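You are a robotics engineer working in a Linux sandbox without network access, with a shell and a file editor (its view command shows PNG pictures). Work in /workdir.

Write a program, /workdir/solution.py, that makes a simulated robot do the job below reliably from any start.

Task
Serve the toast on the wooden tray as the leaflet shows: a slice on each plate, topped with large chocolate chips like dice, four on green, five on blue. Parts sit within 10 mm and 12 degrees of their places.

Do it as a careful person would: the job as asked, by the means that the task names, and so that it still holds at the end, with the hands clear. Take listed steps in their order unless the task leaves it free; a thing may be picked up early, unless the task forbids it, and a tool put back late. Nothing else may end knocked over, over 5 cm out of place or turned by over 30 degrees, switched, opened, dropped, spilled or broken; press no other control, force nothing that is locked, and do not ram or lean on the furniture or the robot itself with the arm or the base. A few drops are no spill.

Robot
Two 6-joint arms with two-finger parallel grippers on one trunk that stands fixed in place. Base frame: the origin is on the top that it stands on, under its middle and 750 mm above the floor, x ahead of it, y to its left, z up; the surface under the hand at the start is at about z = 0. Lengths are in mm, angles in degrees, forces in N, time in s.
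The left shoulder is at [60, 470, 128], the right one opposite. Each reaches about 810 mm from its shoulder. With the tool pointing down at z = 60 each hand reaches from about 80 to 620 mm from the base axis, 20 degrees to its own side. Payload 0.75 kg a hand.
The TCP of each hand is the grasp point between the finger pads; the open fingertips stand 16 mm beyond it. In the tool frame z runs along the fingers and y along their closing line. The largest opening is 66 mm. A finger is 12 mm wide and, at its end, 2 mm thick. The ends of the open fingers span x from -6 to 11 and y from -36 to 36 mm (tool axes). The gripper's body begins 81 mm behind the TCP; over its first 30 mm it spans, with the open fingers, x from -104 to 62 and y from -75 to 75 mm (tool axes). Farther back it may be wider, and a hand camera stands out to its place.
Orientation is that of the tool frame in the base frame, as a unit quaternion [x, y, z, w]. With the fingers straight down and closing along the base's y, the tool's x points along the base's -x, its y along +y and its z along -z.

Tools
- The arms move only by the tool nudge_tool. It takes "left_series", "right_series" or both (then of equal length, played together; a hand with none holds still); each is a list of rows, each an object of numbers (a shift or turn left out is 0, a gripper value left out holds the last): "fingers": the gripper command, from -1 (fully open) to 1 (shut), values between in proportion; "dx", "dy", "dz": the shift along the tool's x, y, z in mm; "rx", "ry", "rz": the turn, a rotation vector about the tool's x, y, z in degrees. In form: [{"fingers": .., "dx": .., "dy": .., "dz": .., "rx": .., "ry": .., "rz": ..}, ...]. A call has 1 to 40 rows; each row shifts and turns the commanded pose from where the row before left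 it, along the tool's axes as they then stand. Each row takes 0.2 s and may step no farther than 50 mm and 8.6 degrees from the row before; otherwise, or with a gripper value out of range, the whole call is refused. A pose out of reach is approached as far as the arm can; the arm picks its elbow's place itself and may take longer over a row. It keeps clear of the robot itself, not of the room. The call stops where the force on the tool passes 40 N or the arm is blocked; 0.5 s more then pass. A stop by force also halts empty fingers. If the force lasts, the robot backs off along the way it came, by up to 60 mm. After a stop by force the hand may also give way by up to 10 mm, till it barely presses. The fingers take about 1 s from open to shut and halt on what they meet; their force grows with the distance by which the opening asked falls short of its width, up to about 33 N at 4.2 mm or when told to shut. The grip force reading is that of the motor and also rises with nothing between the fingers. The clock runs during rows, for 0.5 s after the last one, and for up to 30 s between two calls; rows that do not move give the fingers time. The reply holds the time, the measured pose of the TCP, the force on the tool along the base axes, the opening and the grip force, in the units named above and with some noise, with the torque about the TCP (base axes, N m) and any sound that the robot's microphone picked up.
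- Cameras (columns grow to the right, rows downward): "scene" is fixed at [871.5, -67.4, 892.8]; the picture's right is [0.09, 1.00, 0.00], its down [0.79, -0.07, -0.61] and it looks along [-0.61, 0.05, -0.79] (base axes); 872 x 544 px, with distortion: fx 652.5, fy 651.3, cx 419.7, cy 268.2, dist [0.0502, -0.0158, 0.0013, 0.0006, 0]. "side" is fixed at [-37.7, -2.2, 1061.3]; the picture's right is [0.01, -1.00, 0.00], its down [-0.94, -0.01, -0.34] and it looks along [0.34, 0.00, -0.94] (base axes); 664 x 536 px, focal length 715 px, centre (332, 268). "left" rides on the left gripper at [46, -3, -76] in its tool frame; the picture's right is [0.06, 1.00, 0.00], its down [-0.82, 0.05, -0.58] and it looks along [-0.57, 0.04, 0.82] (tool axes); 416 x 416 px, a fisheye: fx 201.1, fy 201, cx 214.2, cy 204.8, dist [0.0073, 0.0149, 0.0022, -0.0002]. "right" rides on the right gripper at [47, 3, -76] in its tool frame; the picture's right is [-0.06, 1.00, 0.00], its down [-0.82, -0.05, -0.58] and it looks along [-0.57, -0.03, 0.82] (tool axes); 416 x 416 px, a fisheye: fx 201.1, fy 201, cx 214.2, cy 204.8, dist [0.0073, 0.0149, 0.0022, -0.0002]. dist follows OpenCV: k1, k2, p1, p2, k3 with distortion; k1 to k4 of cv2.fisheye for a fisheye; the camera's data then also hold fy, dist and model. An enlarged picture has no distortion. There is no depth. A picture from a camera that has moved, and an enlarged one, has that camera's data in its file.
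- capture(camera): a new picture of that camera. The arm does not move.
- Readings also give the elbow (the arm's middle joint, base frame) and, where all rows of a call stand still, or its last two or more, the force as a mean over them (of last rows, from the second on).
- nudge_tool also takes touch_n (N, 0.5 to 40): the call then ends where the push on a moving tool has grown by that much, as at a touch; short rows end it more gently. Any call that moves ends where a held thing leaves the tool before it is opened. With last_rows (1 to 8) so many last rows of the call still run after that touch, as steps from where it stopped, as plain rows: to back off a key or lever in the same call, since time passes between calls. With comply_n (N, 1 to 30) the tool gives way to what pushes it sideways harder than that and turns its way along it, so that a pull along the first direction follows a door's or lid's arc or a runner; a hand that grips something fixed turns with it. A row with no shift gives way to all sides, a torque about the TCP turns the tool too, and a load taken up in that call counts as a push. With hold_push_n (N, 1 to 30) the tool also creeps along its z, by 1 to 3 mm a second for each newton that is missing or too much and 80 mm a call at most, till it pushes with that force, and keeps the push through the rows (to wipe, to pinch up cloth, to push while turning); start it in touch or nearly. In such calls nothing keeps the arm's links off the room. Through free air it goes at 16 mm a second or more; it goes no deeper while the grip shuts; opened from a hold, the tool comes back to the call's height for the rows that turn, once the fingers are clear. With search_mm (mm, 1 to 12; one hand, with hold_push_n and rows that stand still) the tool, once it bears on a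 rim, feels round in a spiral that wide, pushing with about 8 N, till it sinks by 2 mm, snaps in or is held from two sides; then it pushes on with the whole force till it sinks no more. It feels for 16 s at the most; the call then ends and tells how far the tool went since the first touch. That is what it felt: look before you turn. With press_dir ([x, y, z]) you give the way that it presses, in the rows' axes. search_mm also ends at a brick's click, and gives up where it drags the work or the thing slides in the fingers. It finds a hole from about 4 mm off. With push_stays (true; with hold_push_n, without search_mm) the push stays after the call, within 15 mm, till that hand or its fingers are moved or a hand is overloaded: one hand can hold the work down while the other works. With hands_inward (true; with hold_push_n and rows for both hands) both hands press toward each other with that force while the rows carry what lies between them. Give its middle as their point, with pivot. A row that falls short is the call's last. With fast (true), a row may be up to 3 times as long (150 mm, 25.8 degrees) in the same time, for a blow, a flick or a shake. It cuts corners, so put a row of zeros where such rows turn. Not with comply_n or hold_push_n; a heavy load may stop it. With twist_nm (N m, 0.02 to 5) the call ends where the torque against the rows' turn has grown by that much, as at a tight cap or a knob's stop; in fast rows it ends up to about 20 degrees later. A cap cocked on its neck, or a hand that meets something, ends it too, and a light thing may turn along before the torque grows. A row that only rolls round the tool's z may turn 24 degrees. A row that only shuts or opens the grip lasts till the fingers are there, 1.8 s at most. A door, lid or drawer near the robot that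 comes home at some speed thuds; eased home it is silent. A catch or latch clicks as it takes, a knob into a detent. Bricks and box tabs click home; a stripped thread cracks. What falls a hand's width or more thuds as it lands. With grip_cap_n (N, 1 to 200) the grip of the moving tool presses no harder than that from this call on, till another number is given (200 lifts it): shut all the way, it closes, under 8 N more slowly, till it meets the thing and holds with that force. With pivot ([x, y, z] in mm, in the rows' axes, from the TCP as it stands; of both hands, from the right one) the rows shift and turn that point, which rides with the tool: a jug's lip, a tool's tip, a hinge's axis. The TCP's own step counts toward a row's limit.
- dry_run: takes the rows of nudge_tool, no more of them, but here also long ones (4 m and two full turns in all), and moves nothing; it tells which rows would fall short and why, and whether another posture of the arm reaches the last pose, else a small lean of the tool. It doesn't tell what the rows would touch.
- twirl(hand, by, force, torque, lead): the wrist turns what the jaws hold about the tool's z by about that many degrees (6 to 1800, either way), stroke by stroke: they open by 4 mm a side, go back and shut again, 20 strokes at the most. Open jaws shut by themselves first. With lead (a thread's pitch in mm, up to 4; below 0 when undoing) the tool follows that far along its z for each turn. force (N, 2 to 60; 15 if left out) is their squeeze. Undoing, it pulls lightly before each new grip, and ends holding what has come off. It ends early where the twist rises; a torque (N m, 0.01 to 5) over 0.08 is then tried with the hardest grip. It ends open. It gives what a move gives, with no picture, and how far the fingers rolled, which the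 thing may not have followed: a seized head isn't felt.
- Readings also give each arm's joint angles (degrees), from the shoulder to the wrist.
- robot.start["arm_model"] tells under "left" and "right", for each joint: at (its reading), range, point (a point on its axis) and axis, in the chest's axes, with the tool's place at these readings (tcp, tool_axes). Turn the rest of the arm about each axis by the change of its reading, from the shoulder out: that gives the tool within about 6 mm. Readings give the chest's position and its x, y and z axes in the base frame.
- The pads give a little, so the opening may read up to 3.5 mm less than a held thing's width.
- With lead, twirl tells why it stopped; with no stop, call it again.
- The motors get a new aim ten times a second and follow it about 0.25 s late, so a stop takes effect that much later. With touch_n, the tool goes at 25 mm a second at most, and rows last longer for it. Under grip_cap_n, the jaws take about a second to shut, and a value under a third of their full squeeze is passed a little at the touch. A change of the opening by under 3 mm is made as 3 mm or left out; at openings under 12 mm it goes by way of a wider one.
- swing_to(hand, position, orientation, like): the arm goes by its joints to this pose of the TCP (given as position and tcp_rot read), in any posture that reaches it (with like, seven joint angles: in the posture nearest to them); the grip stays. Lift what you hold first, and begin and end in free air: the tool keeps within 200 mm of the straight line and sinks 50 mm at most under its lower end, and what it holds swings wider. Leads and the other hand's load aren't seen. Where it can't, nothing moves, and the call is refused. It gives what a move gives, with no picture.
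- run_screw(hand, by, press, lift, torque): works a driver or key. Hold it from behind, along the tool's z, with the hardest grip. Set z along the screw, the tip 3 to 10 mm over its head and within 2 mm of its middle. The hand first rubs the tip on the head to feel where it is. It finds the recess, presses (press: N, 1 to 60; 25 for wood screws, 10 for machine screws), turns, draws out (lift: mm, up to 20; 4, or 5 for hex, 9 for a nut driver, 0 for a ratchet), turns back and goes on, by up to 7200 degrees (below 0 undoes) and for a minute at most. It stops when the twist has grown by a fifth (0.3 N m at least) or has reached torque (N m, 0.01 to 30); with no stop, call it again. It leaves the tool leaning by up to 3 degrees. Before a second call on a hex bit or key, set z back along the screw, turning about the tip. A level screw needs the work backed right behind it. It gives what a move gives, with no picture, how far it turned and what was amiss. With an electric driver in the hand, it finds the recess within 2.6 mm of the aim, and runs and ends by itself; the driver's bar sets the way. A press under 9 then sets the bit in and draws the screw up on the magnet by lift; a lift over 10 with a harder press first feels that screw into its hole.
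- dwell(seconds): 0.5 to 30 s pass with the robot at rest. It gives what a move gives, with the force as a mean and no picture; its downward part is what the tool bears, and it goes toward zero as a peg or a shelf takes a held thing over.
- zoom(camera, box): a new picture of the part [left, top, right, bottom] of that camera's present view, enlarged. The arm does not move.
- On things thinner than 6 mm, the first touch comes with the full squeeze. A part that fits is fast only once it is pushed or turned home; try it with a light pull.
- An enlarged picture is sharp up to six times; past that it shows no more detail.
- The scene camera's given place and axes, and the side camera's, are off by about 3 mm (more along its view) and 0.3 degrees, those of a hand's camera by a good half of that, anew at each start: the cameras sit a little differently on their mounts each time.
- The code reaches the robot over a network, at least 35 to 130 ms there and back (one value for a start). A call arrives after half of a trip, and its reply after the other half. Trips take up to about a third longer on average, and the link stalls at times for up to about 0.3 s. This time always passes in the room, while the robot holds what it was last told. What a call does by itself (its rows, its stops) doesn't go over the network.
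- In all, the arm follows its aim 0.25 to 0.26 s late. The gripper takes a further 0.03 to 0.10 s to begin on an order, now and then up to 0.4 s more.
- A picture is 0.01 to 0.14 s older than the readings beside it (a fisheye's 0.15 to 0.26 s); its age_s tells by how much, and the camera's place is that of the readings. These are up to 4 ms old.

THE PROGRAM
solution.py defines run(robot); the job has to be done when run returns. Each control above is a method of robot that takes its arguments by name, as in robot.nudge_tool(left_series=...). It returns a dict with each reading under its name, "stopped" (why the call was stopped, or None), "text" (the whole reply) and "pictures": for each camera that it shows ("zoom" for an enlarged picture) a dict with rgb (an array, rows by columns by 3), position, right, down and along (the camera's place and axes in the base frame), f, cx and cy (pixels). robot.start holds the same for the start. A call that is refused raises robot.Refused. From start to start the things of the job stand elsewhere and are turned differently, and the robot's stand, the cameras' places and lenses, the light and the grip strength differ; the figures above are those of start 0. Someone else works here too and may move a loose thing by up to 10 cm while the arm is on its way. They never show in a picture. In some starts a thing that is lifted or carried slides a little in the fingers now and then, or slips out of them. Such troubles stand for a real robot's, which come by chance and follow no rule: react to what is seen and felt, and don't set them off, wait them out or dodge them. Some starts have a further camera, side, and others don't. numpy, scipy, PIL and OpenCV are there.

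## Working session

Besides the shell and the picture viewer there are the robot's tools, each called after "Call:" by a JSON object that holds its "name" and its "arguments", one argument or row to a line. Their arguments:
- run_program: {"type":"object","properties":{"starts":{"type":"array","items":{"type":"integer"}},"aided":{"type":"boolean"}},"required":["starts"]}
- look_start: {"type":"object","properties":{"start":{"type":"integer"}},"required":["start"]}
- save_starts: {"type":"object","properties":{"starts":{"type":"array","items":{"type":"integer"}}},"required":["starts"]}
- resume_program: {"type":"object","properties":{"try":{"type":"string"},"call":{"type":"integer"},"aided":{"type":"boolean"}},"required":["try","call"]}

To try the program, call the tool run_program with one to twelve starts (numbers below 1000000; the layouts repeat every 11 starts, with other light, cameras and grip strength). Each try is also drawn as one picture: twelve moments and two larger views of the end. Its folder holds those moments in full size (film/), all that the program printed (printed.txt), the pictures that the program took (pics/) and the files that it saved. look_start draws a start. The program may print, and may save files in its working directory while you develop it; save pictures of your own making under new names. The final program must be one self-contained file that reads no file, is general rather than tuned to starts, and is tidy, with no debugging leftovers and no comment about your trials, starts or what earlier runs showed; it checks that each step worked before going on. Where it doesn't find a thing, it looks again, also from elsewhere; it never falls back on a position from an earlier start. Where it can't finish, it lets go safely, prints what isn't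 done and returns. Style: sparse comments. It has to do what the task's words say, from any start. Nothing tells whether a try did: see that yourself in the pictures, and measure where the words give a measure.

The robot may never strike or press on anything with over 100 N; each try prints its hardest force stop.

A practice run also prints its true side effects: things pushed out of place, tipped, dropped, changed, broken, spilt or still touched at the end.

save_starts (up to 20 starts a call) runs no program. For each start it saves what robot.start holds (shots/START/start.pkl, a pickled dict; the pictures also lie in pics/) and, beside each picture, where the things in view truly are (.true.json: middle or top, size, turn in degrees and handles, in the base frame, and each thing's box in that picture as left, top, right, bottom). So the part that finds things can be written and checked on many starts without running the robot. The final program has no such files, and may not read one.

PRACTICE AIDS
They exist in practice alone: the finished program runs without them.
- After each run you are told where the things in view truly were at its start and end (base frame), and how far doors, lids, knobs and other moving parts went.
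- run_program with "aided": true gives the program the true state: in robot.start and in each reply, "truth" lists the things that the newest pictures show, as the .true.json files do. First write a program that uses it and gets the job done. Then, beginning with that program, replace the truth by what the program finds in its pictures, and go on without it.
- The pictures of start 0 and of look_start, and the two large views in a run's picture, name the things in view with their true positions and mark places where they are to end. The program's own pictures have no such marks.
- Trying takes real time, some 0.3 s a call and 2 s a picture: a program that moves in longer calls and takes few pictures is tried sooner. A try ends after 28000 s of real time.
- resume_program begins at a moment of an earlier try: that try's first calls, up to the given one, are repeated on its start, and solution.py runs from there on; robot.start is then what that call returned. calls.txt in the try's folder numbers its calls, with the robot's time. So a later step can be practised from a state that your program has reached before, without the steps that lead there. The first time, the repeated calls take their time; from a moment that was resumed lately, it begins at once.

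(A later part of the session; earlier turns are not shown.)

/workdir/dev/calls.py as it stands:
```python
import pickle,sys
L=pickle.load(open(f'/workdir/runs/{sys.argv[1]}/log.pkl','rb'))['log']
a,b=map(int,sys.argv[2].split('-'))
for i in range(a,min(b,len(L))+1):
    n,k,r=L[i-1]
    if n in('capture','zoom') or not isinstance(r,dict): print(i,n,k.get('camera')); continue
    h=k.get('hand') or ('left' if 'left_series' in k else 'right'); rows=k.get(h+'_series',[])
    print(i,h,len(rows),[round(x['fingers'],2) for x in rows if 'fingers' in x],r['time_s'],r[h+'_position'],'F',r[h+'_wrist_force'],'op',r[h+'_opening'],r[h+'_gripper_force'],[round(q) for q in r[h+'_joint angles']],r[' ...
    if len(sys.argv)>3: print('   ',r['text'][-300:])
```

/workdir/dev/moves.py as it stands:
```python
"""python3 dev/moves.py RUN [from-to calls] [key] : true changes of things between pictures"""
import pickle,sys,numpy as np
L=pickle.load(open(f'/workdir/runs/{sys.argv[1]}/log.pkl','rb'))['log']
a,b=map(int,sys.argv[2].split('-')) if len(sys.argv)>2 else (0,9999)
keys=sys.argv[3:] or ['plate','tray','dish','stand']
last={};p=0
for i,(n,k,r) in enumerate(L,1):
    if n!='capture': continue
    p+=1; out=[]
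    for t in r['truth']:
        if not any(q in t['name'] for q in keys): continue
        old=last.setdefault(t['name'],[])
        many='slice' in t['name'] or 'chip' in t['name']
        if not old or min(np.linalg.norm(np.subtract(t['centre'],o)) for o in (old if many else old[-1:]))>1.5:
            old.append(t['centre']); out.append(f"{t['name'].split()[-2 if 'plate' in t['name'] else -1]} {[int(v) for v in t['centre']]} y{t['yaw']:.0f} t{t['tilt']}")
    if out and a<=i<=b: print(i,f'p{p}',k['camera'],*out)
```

```bash
cd /workdir; ls runs/026_start4 | head; ls runs/026_start4/film | head -30 | tr '\n' ' '; for s in 4 2 0 7; do echo "== $s"; grep -v chip runs/026_start$s/diag.txt | sed 's/\. / /g; s/\.\]/]/g; s/  */ /g'; done
```

```text
calls.txt
diag.txt
film
film.png
log.pkl
pics
printed.txt
solution.py
00_0s.png 01_22s.png 02_74s.png 03_96s.png 04_124s.png 05_154s.png 06_189s.png 07_247s.png 08_255s.png 09_259s.png 10_276s.png 11_316s.png == 4
l op 5.9/24.3 -> 3.4/23.6 h171 l45 [48 p17] green [-1.8 3.1 0.1] T [-1.8 2.4] z5-24 y23 t0
r op 5.4/24.1 -> 3.1/23.8 h-50 l45 [77 p24] blue [-10 6 0.3] T [-10.7 6.9] z5-24 y103 t0
l op 5.6/23.9 -> 3.4/23.9 h50 l45 [104 p31] blue [3.6 2.2 0.1] T [2.5 1.5] z5-24 y103 t0
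r op 11.7/1.6 -> 11.7/1.7 h-162 l55 
 12 tip [ 6 -27 110] c [ 22 -15 98] t60 foot 63.0 pl [1 0]
 12 tip [ 7 -18 80] c [21 -6 66] t37 foot 57.0 pl [1 0]
 12 tip [ 7 -17 46] c [21 -2 36] t37 foot 26.0 pl [1 0]
 12 tip [ 6 -18 40] c [21 -3 30] t37 foot 20.0 pl [1 0]
 22 tip [ 6 -18 39] c [19 -3 25] t38 foot 13.0 pl [1 0]
 66 tip [ 6 -18 39] c [12 -4 15] t21 foot 13.0 pl [1 0]
 66 tip [ 1 -13 19] c [ 8 -2 8] t11 foot 14.0 pl [1 0]
 64 tip [ 10 -23 15] c [17 -5 10] t9 foot 16.0 pl [ 1 -3]
 65 tip [-11 -24 15] c [-3 -3 10] t8 foot 16.0 pl [-20 -3]
 66 tip [-12 -32 31] c [-1 -8 13] t16 foot 14.0 pl [-15 -4]
 66 tip [ 4 -15 88] c [ -6 -11 1] t2 foot 15.0 pl [-15 -4]
 66 tip [-7 0 92] c [ -6 -11 1] t2 foot 15.0 pl [-15 -4]
[146 p49] slice [ 5.3 11.2 2.3 1.6 1.2 6.8] T [ 5.2 10.7] z15-31 y7 t2
== 2
l op 6.4/32.9 -> 3.2/32.9 h-180 l45 [49 p17] green [-1 2.8 0.4] T [-0.3 2.8] z5-24 y120 t0
r op 5.0/33.5 -> 3.0/33.3 h-50 l45 [78 p24] blue [-7.7 2.7 0.2] T [-7 2.9] z5-24 y173 t0
r op 5.6/32.8 -> 2.8/33.0 h-50 l45 [107 p31] blue [-5.9 -0 0.2] T [-3.9 0 ] z5-24 y173 t0
r op 5.8/32.7 -> 2.8/32.5 h-50 l45 [138 p38] blue [ 1.2 -2.4 0.4] T [ 2.3 -2.6] z5-24 y174 t0
l op 11.6/1.2 -> 11.6/1.5 h-162 l54 [158 p44] side misses ['rack']

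 12 tip [ 3 -20 77] c [17 -0 66] t37 foot 57.0 pl [0 2]
 12 tip [ 8 -19 46] c [22 1 35] t38 foot 26.0 pl [0 2]
 12 tip [ 9 -23 39] c [24 -3 29] t37 foot 19.0 pl [0 2]
 12 tip [ 6 -19 38] c [20 1 28] t38 foot 18.0 pl [2 3]
 12 tip [ 7 -20 40] c [21 1 30] t38 foot 20.0 pl [2 3]
 22 tip [ 7 -19 40] c [22 -1 25] t38 foot 13.0 pl [2 3]
 66 tip [ 7 -19 40] c [14 -2 15] t22 foot 13.0 pl [2 3]
 66 tip [ 11 -20 23] c [17 -1 14] t18 foot 15.0 pl [2 3]
 66 tip [ -1 -20 11] c [ 5 -3 8] t11 foot 14.0 pl [2 3]
 66 tip [-14 -23 21] c [-1 -5 1] t1 foot 15.0 pl [2 3]
 66 tip [-15 -23 46] c [-1 -5 1] t1 foot 15.0 pl [2 3]
 66 tip [ 4 6 87] c [ 5 -1 1] t1 foot 15.0 pl [-3 2]
[181 p56] slice [ 2.6 8.1 1.8 1.8 -0.5 6.2] T [1.4 7.1] z15-31 y-174 t179
[192 p58] slice [ 1.2 1.9 2.6 1.2 -1.4 4.1] T [1.7 1.2] z15-31 y-176 t179
[203 p60] slice [-0.4 1.1 2.1 2 -0.7 2.2] T [-0.3 1 ] z15-31 y-178 t179
l op 8.8/1.6 -> 8.8/1.6 h-156 l39 [257 p66] side misses ['rack']

 9 tip [ 14 -19 86] c [26 -2 73] t53 foot 58.0 pl [-0 3]
 9 tip [ 15 -25 57] c [27 -7 45] t53 foot 27.0 pl [0 3]
 9 tip [ 19 -26 53] c [30 -8 41] t53 foot 23.0 pl [0 3]
 9 tip [ 17 -27 51] c [28 -9 38] t52 foot 21.0 pl [0 3]
 22 tip [ 17 -26 49] c [ 27 -10 28] t49 foot 15.0 pl [0 3]
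 66 tip [ 17 -27 48] c [ 17 -10 21] t34 foot 14.0 pl [0 3]
 66 tip [ 20 -27 44] c [19 -8 21] t35 foot 13.0 pl [0 3]
 66 tip [ -1 -25 10] c [ 5 -7 5] t10 foot 14.0 pl [0 3]
 66 tip [-14 -25 22] c [-1 -7 -1] t1 foot 14.0 pl [0 3]
 66 tip [-14 -26 45] c [-1 -7 -1] t1 foot 14.0 pl [0 3]
 66 tip [-10 20 86] c [ 1 7 -1] t1 foot 14.0 pl [-0 -3]
[278 p77] slice [3.5 5.7 0.2 2.4 0.3 8.4] T [3.7 4.7] z14-30 y-172 t179
[289 p79] slice [ 2.5 1.2 1.1 2.4 -0.3 6.7] T [ 3 -1.3] z14-29 y-173 t179
[516 p109] slice [-3.4 -1.4 1.2 1.7 0.1 -0.1] T [-2.8 -3.6] z15-28 y-180 t180
== 0
l op 5.2/33.0 -> 3.2/33.3 h171 l45 [49 p17] green [1.3 2.5 0.4] T [1.3 3.1] z5-24 y-139 t0
r op 4.8/32.4 -> 2.8/33.1 h-50 l45 [81 p24] blue [-0.4 -0.8 0.3] T [-0.6 -1.2] z5-24 y-131 t0
l op 11.6/1.9 -> 11.6/2.3 h179 l52 
 12 tip [ 2 -12 74] c [21 0 64] t38 foot 55.0 pl [ 3 -0]
 12 tip [ 4 -15 43] c [23 -3 32] t37 foot 22.0 pl [ 3 -0]
 12 tip [ 6 -15 39] c [24 -3 29] t37 foot 19.0 pl [ 3 -0]
 22 tip [ 6 -14 39] c [23 -5 25] t38 foot 12.0 pl [ 3 -0]
 66 tip [ 7 -14 38] c [15 -5 15] t21 foot 13.0 pl [ 3 -0]
 66 tip [ 10 -16 25] c [17 -6 14] t19 foot 15.0 pl [ 3 -0]
 66 tip [ -1 -13 12] c [ 9 -6 8] t10 foot 15.0 pl [ 3 -0]
 66 tip [-18 -15 21] c [-2 -8 1] t1 foot 15.0 pl [ 3 -0]
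 66 tip [-18 -15 42] c [-2 -8 1] t1 foot 15.0 pl [ 3 -0]
 66 tip [ 5 1 87] c [ 8 -2 1] t1 foot 15.0 pl [0 3]
[120 p40] slice [ 6.6 7.9 0.7 2.6 -0.3 -1.7] T [6.6 8 ] z15-31 y178 t179
[131 p42] slice [ 6.9 3.7 1.8 0.8 -1.7 3.3] T [6.9 3.5] z15-31 y-177 t179
[142 p44] slice [ 4.5 3.6 1.3 2.7 -0.8 1.3] T [4.7 3.3] z15-31 y-179 t179
[149 p46] left misses ['slice']
l op 11.6/2.0 -> 11.6/2.1 h-1 l53 
 12 tip [ 7 13 74] c [25 -0 66] t36 foot 58.0 pl [-4 -1]
 12 tip [ 7 15 48] c [20 0 39] t36 foot 30.0 pl [-3 -1]
 12 tip [ 6 15 40] c [18 1 31] t36 foot 22.0 pl [-3 -1]
 22 tip [ 6 14 39] c [18 3 25] t38 foot 12.0 pl [-2 -2]
 66 tip [ 5 14 37] c [ 9 3 14] t20 foot 14.0 pl [-2 -2]
 66 tip [ 9 17 23] c [12 6 14] t18 foot 16.0 pl [-2 -2]
 66 tip [-2 15 14] c [5 5 9] t12 foot 15.0 pl [-2 -2]
 66 tip [-15 14 21] c [-1 5 1] t1 foot 16.0 pl [-2 -2]
 66 tip [-16 15 43] c [-1 5 1] t1 foot 16.0 pl [-2 -2]
 66 tip [22 -4 82] c [5 1 1] t1 foot 16.0 pl [-2 2]
[185 p60] slice [ 0.7 4.3 1 1.6 0.2 -0.4] T [2 2.6] z16-30 y-1 t1
[270 p72] slice [ 3.7 3.8 1.4 0.3 -1 2.1] T [4.7 3.3] z16-30 y-178 t179
== 7
l op 5.9/28.2 -> 3.3/28.6 h-131 l45 [46 p17] green [-1.6 -0.2 0.5] T [-0.6 1.5] z5-24 y173 t0
r op 5.0/27.9 -> 3.3/27.8 h39 l45 [77 p24] blue [-0.7 3.9 -0.1] T [-1.9 3.3] z5-24 y150 t0
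[84 p26] right misses ['rack']
r op 6.9/28.4 [93 p27] right misses ['rack']
-> 3.3/27.9 h130 l45 [104 p31] blue [-3.4 0.4 -0 ] T [-2.5 -0.8] z5-24 y150 t0
l op 11.6/1.3 -> 11.6/2.4 h-109 l54 
 12 tip [-5 5 90] c [20 1 70] t37 foot 53.0 pl [ 1 -2]
 12 tip [-4 8 61] c [21 -1 44] t37 foot 27.0 pl [ 1 -2]
 12 tip [-4 6 54] c [21 -2 37] t37 foot 20.0 pl [ 1 -2]
 22 tip [-4 6 54] c [19 -2 34] t35 foot 18.0 pl [ 1 -2]
 66 tip [-5 7 52] c [10 -2 24] t23 foot 18.0 pl [ 1 -2]
 66 tip [-6 4 30] c [10 -2 20] t18 foot 18.0 pl [ 2 -2]
 66 tip [-16 5 14] c [ 6 -2 10] t7 foot 18.0 pl [ 2 -2]
 66 tip [-32 8 23] c [-10 -0 13] t13 foot 16.0 pl [ 2 -2]
 66 tip [-32 8 47] c [-5 -3 2] t1 foot 16.0 pl [ 2 -2]
 66 tip [-7 19 83] c [ 3 -5 2] t1 foot 16.0 pl [2 2]
[142 p47] slice [-1 5 2.2 0.5 -0.2 2 ] T [-1.2 4.7] z16-30 y-178 t179
l op 11.6/2.0 -> 11.6/1.9 h-90 l53 
 12 tip [-7 2 88] c [17 3 71] t37 foot 53.0 pl [ 3 -3]
 12 tip [-4 0 61] c [21 -1 43] t38 foot 25.0 pl [ 3 -3]
 12 tip [-3 -1 53] c [23 -2 36] t38 foot 18.0 pl [ 4 -3]
 21 tip [-4 -2 51] c [20 -2 33] t34 foot 18.0 pl [ 4 -3]
 66 tip [-4 -1 51] c [12 -2 24] t23 foot 18.0 pl [ 4 -3]
 66 tip [-6 -3 31] c [10 -2 22] t20 foot 17.0 pl [ 4 -3]
 66 tip [-15 -1 16] c [ 1 -2 15] t15 foot 16.0 pl [ 4 -3]
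 66 tip [-33 -2 21] c [-11 -3 13] t13 foot 16.0 pl [ 4 -3]
 66 tip [-34 -2 44] c [-8 -2 2] t1 foot 15.0 pl [ 4 -3]
 66 tip [ 3 3 88] c [-8 -2 2] t1 foot 15.0 pl [ 4 -3]
[180 p63] slice [-2.9 8.3 3.9 1.8 -0.2 2.4] T [-1.5 6.7] z15-31 y1 t1
[192 p65] slice [-0.2 0.1 4.7 1.7 0.7 2.3] T [ 0.3 -1.2] z16-31 y2 t1
```

```bash
cd /workdir && python3 dev/calls.py 026_start4 67-76 | cut -c1-110; python3 dev/calls.py 026_start2 70-77| cut -c1-110;  python3 dev/calls.py 026_start2 210-232 | awk '{print $1,$4,$5,$14,$15}' | tr '\n' ';'; python3 dev/calls.py 026_start4 130-150 | grep -v capt
```

```text
67 capture side
68 capture right
69 right 3 [] 148.6 [269.4, -106.4, 85.2] F [-2.4, -1.5, -0.1] op 3.1 24.4 [38, 22, 0, 103, 53, 75, -34] 
70 right 5 [] 150.1 [273.6, -106.3, 52.0] F [0.7, -0.7, 3.4] op 4.0 24.1 [38, 26, 0, 104, 55, 71, -39] 
71 right 3 [] 151.3 [273.6, -105.8, 41.8] F [1.9, -0.8, 4.3] op 4.7 24.2 [38, 27, 0, 105, 55, 70, -40] 
72 right 2 [0.45] 152.5 [271.7, -104.5, 40.5] F [-0.1, -0.6, 7.3] op 16.7 0.1 [39, 27, 0, 105, 55, 70, -40] 
73 right 2 [] 153.4 [270.9, -104.7, 40.9] F [1.0, 2.4, -1.9] op 17.6 0.1 [39, 27, 0, 105, 55, 70, -40] 
74 right 2 [] 154.4 [271.2, -105.2, 41.7] F [-0.5, 0.0, -1.8] op 17.6 0.1 [39, 27, 0, 104, 54, 70, -40] 
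75 right 8 [] 156.6 [291.7, -125.7, 70.1] F [0.5, 1.3, -2.7] op 17.6 0.1 [35, 25, 0, 102, 51, 76, -38] 
76 right 8 [] 158.8 [289.8, -126.9, 129.4] F [0.4, 0.2, -2.4] op 17.6 0.2 [35, 19, 0, 98, 50, 82, -31] 
70 capture right
71 right 3 [] 151.4 [262.6, -31.1, 71.6] F [0.1, 0.4, 1.3] op 3.0 32.5 [49, 25, 0, 98, 54, 60, -16] 
72 right 5 [] 152.9 [264.1, -28.8, 37.0] F [0.4, -0.2, 2.7] op 3.6 32.8 [48, 29, 0, 99, 57, 57, -22] 
73 right 2 [] 153.9 [264.1, -29.0, 32.0] F [1.9, -0.2, 4.8] op 4.0 33.2 [48, 30, 0, 99, 58, 56, -22] 
74 right 2 [] 154.9 [262.8, -29.7, 30.0] F [0.4, -0.8, 5.0] op 4.0 32.9 [49, 30, 0, 100, 58, 56, -22] 
75 right 2 [0.45] 156.9 [262.8, -30.0, 29.7] F [0.3, -0.4, 0.9] op 18.0 0.0 [49, 30, 0, 100, 57, 56, -22] 
76 right 8 [] 159.1 [275.6, -54.4, 52.3] F [3.1, 2.7, -2.3] op 18.0 0.1 [45, 26, 0, 100, 54, 60, -22] 
77 right 8 [] 161.3 [274.5, -55.2, 110.5] F [0.1, 0.6, -2.7] op 18.0 0.0 [45, 20, 0, 97, 50, 66, -13] 
210 [] 398.6 29.6 0.1;211 [] 399.5 29.6 0.0;212 [0.65] 400.7 10.0 5.3;213 [] 402.0 11.6 1.0;214 [] 402.8 11.6 0.6;215 [] 403.6 11.6 1.0;216 [0.1] 404.8 29.6 0.1;217 [0.66] 406.9 7.0 19.1;218 [] 407.7 11.6 0.0;219 [] 408.5 11.6 0.1;220 [] 409.3 11.6 0.1;221 [0.1] 410.5 29.6 0.1;222 [0.67] 411.8 10.4 0.1;223 [] 412.6 10.4 0.1;224 [] 413.4 10.4 0.1;225 [] 414.2 10.4 0.0;226 [0.1] 415.6 29.6 0.1;227 [0.68] 416.9 10.4 0.0;228 [] 417.7 10.4 0.0;229 [] 418.5 10.4 0.0;230 [] 419.3 10.4 0.1;231 [0.1] 420.4 29.6 0.2;232 [0.69] 421.8 10.4 0.2;130 right 2 [0.33] 257.4 [374.7, -79.4, 69.4] F [1.6, -0.4, 1.2] op 21.8 0.3 [63, 18, 0, 115, -88, 32, -141] 
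132 right 2 [-1.0] 259.1 [374.7, -79.5, 69.3] F [0.4, -1.0, 0.5] op 66.1 0.0 [63, 18, 0, 115, -88, 32, -141] 
134 right 28 [] 265.4 [365.6, -72.2, 48.4] F [1.2, 1.1, 0.7] op 66.1 0.3 [59, 19, 0, 110, -50, 23, -175] 
136 right 18 [] 269.6 [375.4, -80.0, 43.5] F [2.1, 0.1, 10.3] op 64.3 0.1 [57, 20, 0, 109, -44, 22, -175] 
138 right 17 [] 273.7 [354.9, -83.9, 43.8] F [1.4, -1.5, 2.5] op 65.2 0.0 [59, 18, 0, 112, -45, 24, -172] 
140 right 6 [] 275.6 [356.5, -95.8, 59.0] F [1.4, 2.6, -2.2] op 66.1 0.1 [64, 16, 0, 118, -78, 30, -132] 
142 right 40 [-1.0] 284.3 [358.7, -56.0, 120.0] F [-3.0, -3.6, -0.5] op 66.1 0.1 [59, 19, 0, 88, -14, 53, -6] 
144 right 8 [] 286.6 [348.0, -42.3, 126.5] F [-3.1, -3.1, -1.2] op 66.1 0.1 [57, 20, 0, 85, -4, 56, 7] 
147 right 23 [-1.0] 293.0 [210.6, -445.2, 252.9] F [-0.4, 0.3, -2.5] op 66.1 0.0 [-4, -45, 0, 123, 10, 95, -2] 
148 left 1 [] 294.0 [302.7, 447.0, 297.9] F [1.1, -0.4, -2.0] op 66.1 0.0 [8, -20, 0, 97, -4, 103, 8] 
149 left 1 [] 294.8 [302.7, 447.0, 297.9] F [1.0, -0.5, -1.5] op 66.1 0.1 [8, -20, 0, 97, -4, 103, 8] 
150 left 1 [] 295.6 [302.7, 447.0, 297.9] F [1.3, -0.4, -2.4] op 66.1 0.1 [8, -20, 0, 97, -4, 103, 8] 
```

```bash
cd /workdir && for s in 0 2 6 9; do echo "== $s"; grep chip runs/026_start$s/diag.txt | sed -E 's/\[[0-9]+ p[0-9]+\] chip m[0-9.]+ \[[^]]*\]//; s/ y-?[0-9]+//; s/  */ /g; s/r op //' | tr '\n' ';'; echo; python3 dev/moves.py 026_start$s 100-999 dish | awk '{printf "%s %s%s; ",$1,$5,$6}'; echo; done; for s in 6 9 10; do grep -v -e chip -e tip runs/026_start$s/diag.txt | sed 's/  */ /g'; done
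```

```text
== 0
16.0/7.6 -> 16.0/7.6 h-141 l12 T [2.6 2.5] z29-41 t1;16.4/6.6 -> 16.4/5.8 h-143 l0 T [3.6 6.4] z30-42 t1;16.4/6.3 -> 16.4/6.2 h-157 l24 T [2.1 7.1] z28-40 t1;15.0/6.4 -> 15.0/7.2 h-140 l12 T [4.4 0.8] z29-41 t1;14.6/7.1 -> 14.6/7.0 h-125 l0 T [2.8 1.8] z29-41 t1;16.0/7.5 -> 16.0/8.0 h1 l0 T [5.1 4. ] z29-41 t1;15.6/6.5 -> 15.6/7.2 h-121 l0 T [5.4 0.7] z30-41 t1;16.6/3.6 -> 16.4/5.9 h-60 l1 T [2.7 4. ] z29-40 t1;14.8/4.5 -> 14.8/3.2 h-52 l0 T [3.9 5.6] z29-40 t1;
218 [483,-257,; 262 [482,-250,; 295 [481,-248,; 333 [480,-246,; 353 [483,-244,; 388 [485,-243,; 
== 2
15.2/4.2 -> 15.2/3.7 h-146 l12 T [ 1.5 -0.4] z29-41 t1;15.2/3.2 -> 15.2/4.4 h-73 l1 T [-0.6 2. ] z30-42 t1;15.6/6.5 -> 15.6/5.5 h-132 l24 T [ 0.3 -0.5] z28-40 t1;16.4/5.9 -> 16.2/6.2 h-115 l12 T [-1.6 -2.1] z29-41 t1;16.4/7.5 -> 16.4/7.5 h-79 l1 T [ 3.1 -0.6] z26-38 t1;16.0/5.8 -> 16.0/5.9 h-80 l1 T [ 0.7 -0.9] z27-38 t1;16.2/4.4 -> 16.2/4.2 h-31 l0 T [-0.2 -0.5] z27-38 t1;14.8/6.7 -> 14.8/6.5 h-104 l0 T [ 3.6 -1.9] z26-37 t1;16.0/6.6 -> 16.0/6.9 h-111 l1 T [2.4 2.6] z26-37 t1;
314 [500,-373,; 335 [503,-374,; 359 [505,-373,; 383 [508,-372,; 409 [513,-373,; 431 [517,-375,; 457 [523,-374,; 478 [526,-373,; 
== 6
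14.8/6.1 -> 14.8/6.3 h65 l0 T [-3.5 0.9] z29-40 t0;16.2/6.2 -> 15.9/6.2 h96 l0 T [-2.5 0. ] z29-41 t0;16.5/3.1 -> 16.2/5.2 h20 l0 T [-1.5 -1.1] z29-40 t0;16.5/4.4 -> 16.5/3.9 h64 l1 T [-0.5 1. ] z29-41 t0;16.2/6.3 -> 16.2/5.9 h47 l0 T [0.1 3.6] z29-41 t1;14.8/6.9 -> 14.2/5.5 h23 l0 T [ 1.5 -0. ] z30-41 t1;14.8/8.1 -> 14.8/7.5 h58 l12 T [-3.5 3.2] z29-41 t1;16.5/4.0 -> 16.5/3.8 h38 l0 T [-2.5 -1. ] z29-41 t1;15.9/3.3 -> 15.7/5.7 h97 l0 T [-3.4 4.2] z28-40 t1;
218 [483,-378,; 238 [487,-374,; 266 [489,-373,; 309 [493,-373,; 332 [495,-371,; 357 [497,-375,; 382 [500,-372,; 
== 9
15.1/5.8 -> 15.1/5.4 h150 l24 T [3. 2.] z29-41 t1;15.1/3.7 -> 15.1/3.6 h137 l12 T [2. 2.] z30-41 t1;15.1/3.8 -> 15.1/4.0 h151 l24 T [1. 4.] z29-40 t1;14.8/6.6 -> 14.8/6.3 h-73 l0 T [4. 6.] z29-40 t1;14.8/7.3 -> 14.8/7.6 h-5 l1 T [-1. 5.] z29-41 t1;15.8/8.7 -> 15.8/8.4 h18 l0 T [-1. 2.] z30-41 t1;16.2/7.5 -> 16.2/7.7 h74 l0 T [-0. 3.] z29-41 t1;15.5/7.2 -> 15.5/7.8 h102 l0 T [1. 2.] z29-40 t1; T [-1. 0.] z28-40 t1;
365 [381,-346,; 
l op 4.6/32.7 -> 2.9/33.6 h-131 l44 [51 p17] green [-3.3 -1.6 0.2] T [-3.1 -2.5] z5-24 y-44 t0
[58 p19] refit blue plate 0.00->1.04
[73 p23] refit rack 0.80->0.98
r op 5.2/32.9 -> 3.2/32.5 h130 l44 [103 p30] blue [ 3.1 -0.7 0.1] T [ 4. -1.5] z5-24 y60 t0
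l op 11.6/2.1 -> 11.6/1.8 h-109 l55 
[142 p46] slice [-1.9 0.9 1.6 0.8 -0.2 2.3] T [-2. -2.3] z16-30 y-177 t180
l op 11.6/1.8 -> 11.6/2.0 h-109 l54 
[180 p62] slice [1.2 6.5 2.2 0.7 1.4 1.5] T [1.1 4.9] z15-31 y-177 t179
[191 p64] slice [1. 3. 3.3 1.9 1.8 2.3] T [1.1 2.9] z16-30 y-177 t179
l op 5.0/33.0 -> 2.9/32.9 h51 l45 [45 p17] green [0.6 1.3 0.1] T [ 1. -0.] z5-24 y-105 t0
r op 4.3/33.2 -> 2.5/33.4 h-130 l45 [76 p24] blue [-1.2 -1.9 0.1] T [ 0. -1.] z5-24 y148 t0
l op 11.5/1.3 -> 11.5/2.0 h-69 l47 
[114 p40] slice [-0.9 7.4 3.2 2.6 1.3 0.1] T [-1. 5.3] z16-30 y-1 t1
[125 p42] slice [-1.5 5.5 3.6 2.2 2.2 0.7] T [-2. 2.3] z16-30 y0 t1
l op 11.5/1.4 -> 11.5/2.3 h-19 l54 
[163 p58] slice [-2.8 5.4 0.8 1.8 -0.8 1.1] T [-3. 5.3] z15-31 y0 t1
[286 p78] slice [ 2.2 1.8 3. 0.7 1.2 -2.3] T [3. 1.3] z16-30 y-3 t1
r op 16.6/6.5 -> 16.6/6.7 h-124 l1 [391 p92] right misses ['dish']
l op 5.7/32.9 -> 3.2/32.7 h171 l45 [50 p17] green [-3.6 -1.1 0.2] T [-3.3 -1.9] z5-24 y82 t0
r op 4.9/32.8 -> 2.9/32.9 h-50 l45 [87 p24] blue [ 1.4 -2.2 0.4] T [-0.4 -3.4] z5-24 y-119 t0
[93 p26] left misses ['blue plate']
l op 11.6/1.9 -> 11.6/1.2 h-180 l52 
[125 p40] slice [ 1.8 2.1 1.7 2.1 -0.7 0.2] T [1.2 2.6] z15-31 y-180 t179
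[128 p41] left misses ['blue plate', 'slice']
[131 p42] left misses ['blue plate', 'slice']
l op 11.6/2.4 -> 11.6/1.5 h-1 l45 
[165 p57] slice [-5.8 1.7 1.9 2. 0.3 -3.3] T [-5.4 0.2] z15-31 y-4 t2
[177 p59] slice [-0.3 3. 2.5 2.5 0.7 -0.2] T [0.3 1.1] z15-31 y-1 t1
r op 15.9/6.4 -> 15.9/5.6 h158 l0 [222 p66] refit rack 0.66->0.78
```

```bash
cd /workdir && python3 dev/calls.py 026_start6 218-246 | cut -c1-100
```

```text
218 capture right
219 right 4 [] 437.2 [465.6, -367.5, 37.0] F [1.1, 0.0, 1.4] op 26.4 0.0 [14, 20, 0, 101, 2, 58, -12
220 right 2 [] 438.1 [465.8, -367.9, 31.0] F [1.4, -0.1, 1.2] op 26.4 0.2 [14, 20, 0, 102, 1, 57, -1
221 right 2 [] 439.1 [464.8, -368.2, 24.3] F [0.3, 0.8, 1.5] op 26.4 0.2 [14, 21, 0, 102, 1, 57, -12
222 right 2 [] 440.1 [466.4, -368.0, 20.4] F [-0.1, -0.1, 4.3] op 26.4 0.2 [14, 22, 0, 102, 1, 56, -
223 right 2 [1.0] 442.2 [466.7, -368.3, 20.3] F [-0.2, -0.4, 7.5] op 16.2 6.7 [14, 22, 0, 102, 1, 56
224 right 1 [] 443.0 [466.8, -368.3, 20.3] F [-0.9, -0.2, 8.0] op 16.2 6.1 [14, 22, 0, 102, 1, 56, -
225 right 1 [] 443.8 [466.9, -368.3, 20.3] F [1.0, -0.2, 7.5] op 16.2 6.8 [14, 22, 0, 102, 1, 56, -1
226 right 1 [] 444.5 [466.9, -368.2, 20.3] F [0.7, -0.1, 7.9] op 16.2 6.2 [14, 22, 0, 102, 1, 56, -1
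227 right 7 [] 446.5 [464.3, -367.4, 64.0] F [0.5, 0.9, -2.4] op 15.9 6.5 [14, 17, 0, 99, 1, 63, -12
228 right 34 [] 454.0 [210.0, 13.7, 93.1] F [-1.0, -5.1, -0.4] op 15.9 6.2 [72, 32, 0, 69, 1, 78, -1
229 capture right
230 right 5 [] 456.3 [211.1, 14.5, 59.4] F [0.1, 1.3, 1.7] op 15.9 6.7 [72, 35, 0, 71, 1, 74, -124] 
231 right 2 [] 457.3 [211.3, 13.5, 54.6] F [1.3, 2.5, -0.2] op 15.9 6.1 [72, 35, 0, 72, 1, 73, -124]
232 right 3 [] 458.5 [210.1, 13.5, 46.8] F [-0.3, 0.8, 1.3] op 15.9 6.8 [72, 35, 0, 73, 1, 72, -124]
233 right 2 [0.24] 459.6 [210.2, 13.8, 46.7] F [0.0, 1.4, 1.7] op 24.9 0.1 [72, 35, 0, 73, 1, 72, -1
234 right 5 [] 461.2 [209.4, 14.3, 76.8] F [-0.3, 0.2, -2.0] op 24.9 0.1 [72, 34, 0, 70, 1, 77, -124
235 right 27 [-1.0] 467.9 [197.7, 9.7, 125.3] F [0.0, -0.2, -2.5] op 66.1 0.2 [74, 30, 0, 66, 1, 84,
236 capture right
237 right 37 [0.24] 477.6 [442.2, -344.6, 61.0] F [3.9, 1.5, 0.5] op 24.4 0.2 [18, 16, 0, 102, 1, 62
238 capture right
239 right 4 [] 479.6 [446.8, -340.6, 36.0] F [0.3, -0.4, 0.5] op 24.4 0.0 [18, 18, 0, 104, 1, 57, -1
240 right 2 [] 480.5 [448.0, -343.0, 30.6] F [0.1, -0.6, 0.6] op 24.4 0.1 [18, 19, 0, 104, 2, 56, -1
241 right 2 [] 481.5 [448.1, -342.2, 30.7] F [1.5, 0.7, -0.1] op 24.4 0.1 [18, 19, 0, 104, 2, 56, -1
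242 right 2 [] 482.4 [449.2, -340.4, 26.3] F [0.6, -0.4, 1.8] op 24.4 0.0 [18, 19, 0, 104, 1, 55, -1
243 right 2 [] 483.4 [447.7, -341.2, 20.5] F [1.5, 0.5, 8.5] op 24.4 0.9 [18, 20, 0, 105, 1, 54, -11
244 right 2 [] 484.4 [447.7, -341.2, 20.5] F [-2.6, -0.4, 7.0] op 24.1 0.1 [18, 20, 0, 105, 1, 54, -
245 right 2 [] 485.3 [447.9, -341.3, 20.5] F [-3.1, -1.0, 7.6] op 24.4 0.0 [18, 20, 0, 105, 2, 54, -
246 right 2 [] 486.5 [448.6, -341.0, 20.4] F [-3.6, -0.4, 17.7] op 24.9 1.8 [18, 20, 0, 105, 2, 54, 
```

```bash
cd /workdir && wc -l src/*.py && cat build.sh
```

```text
  176 src/10_geometry.py
  158 src/20_things.py
  256 src/30_vision.py
  207 src/40_arm.py
  170 src/50_scene.py
  111 src/60_room.py
   78 src/65_grips.py
  544 src/70_job.py
 1700 total
#!/bin/bash
# ./build.sh final | ./build.sh dev [extra files]
cd /workdir
if [ "$1" = final ]; then cat src/*.py > solution.py
else shift; cat src/*.py "$@" dev/hooks.py > solution.py; fi
python3 -m py_compile solution.py && wc -l solution.py
```

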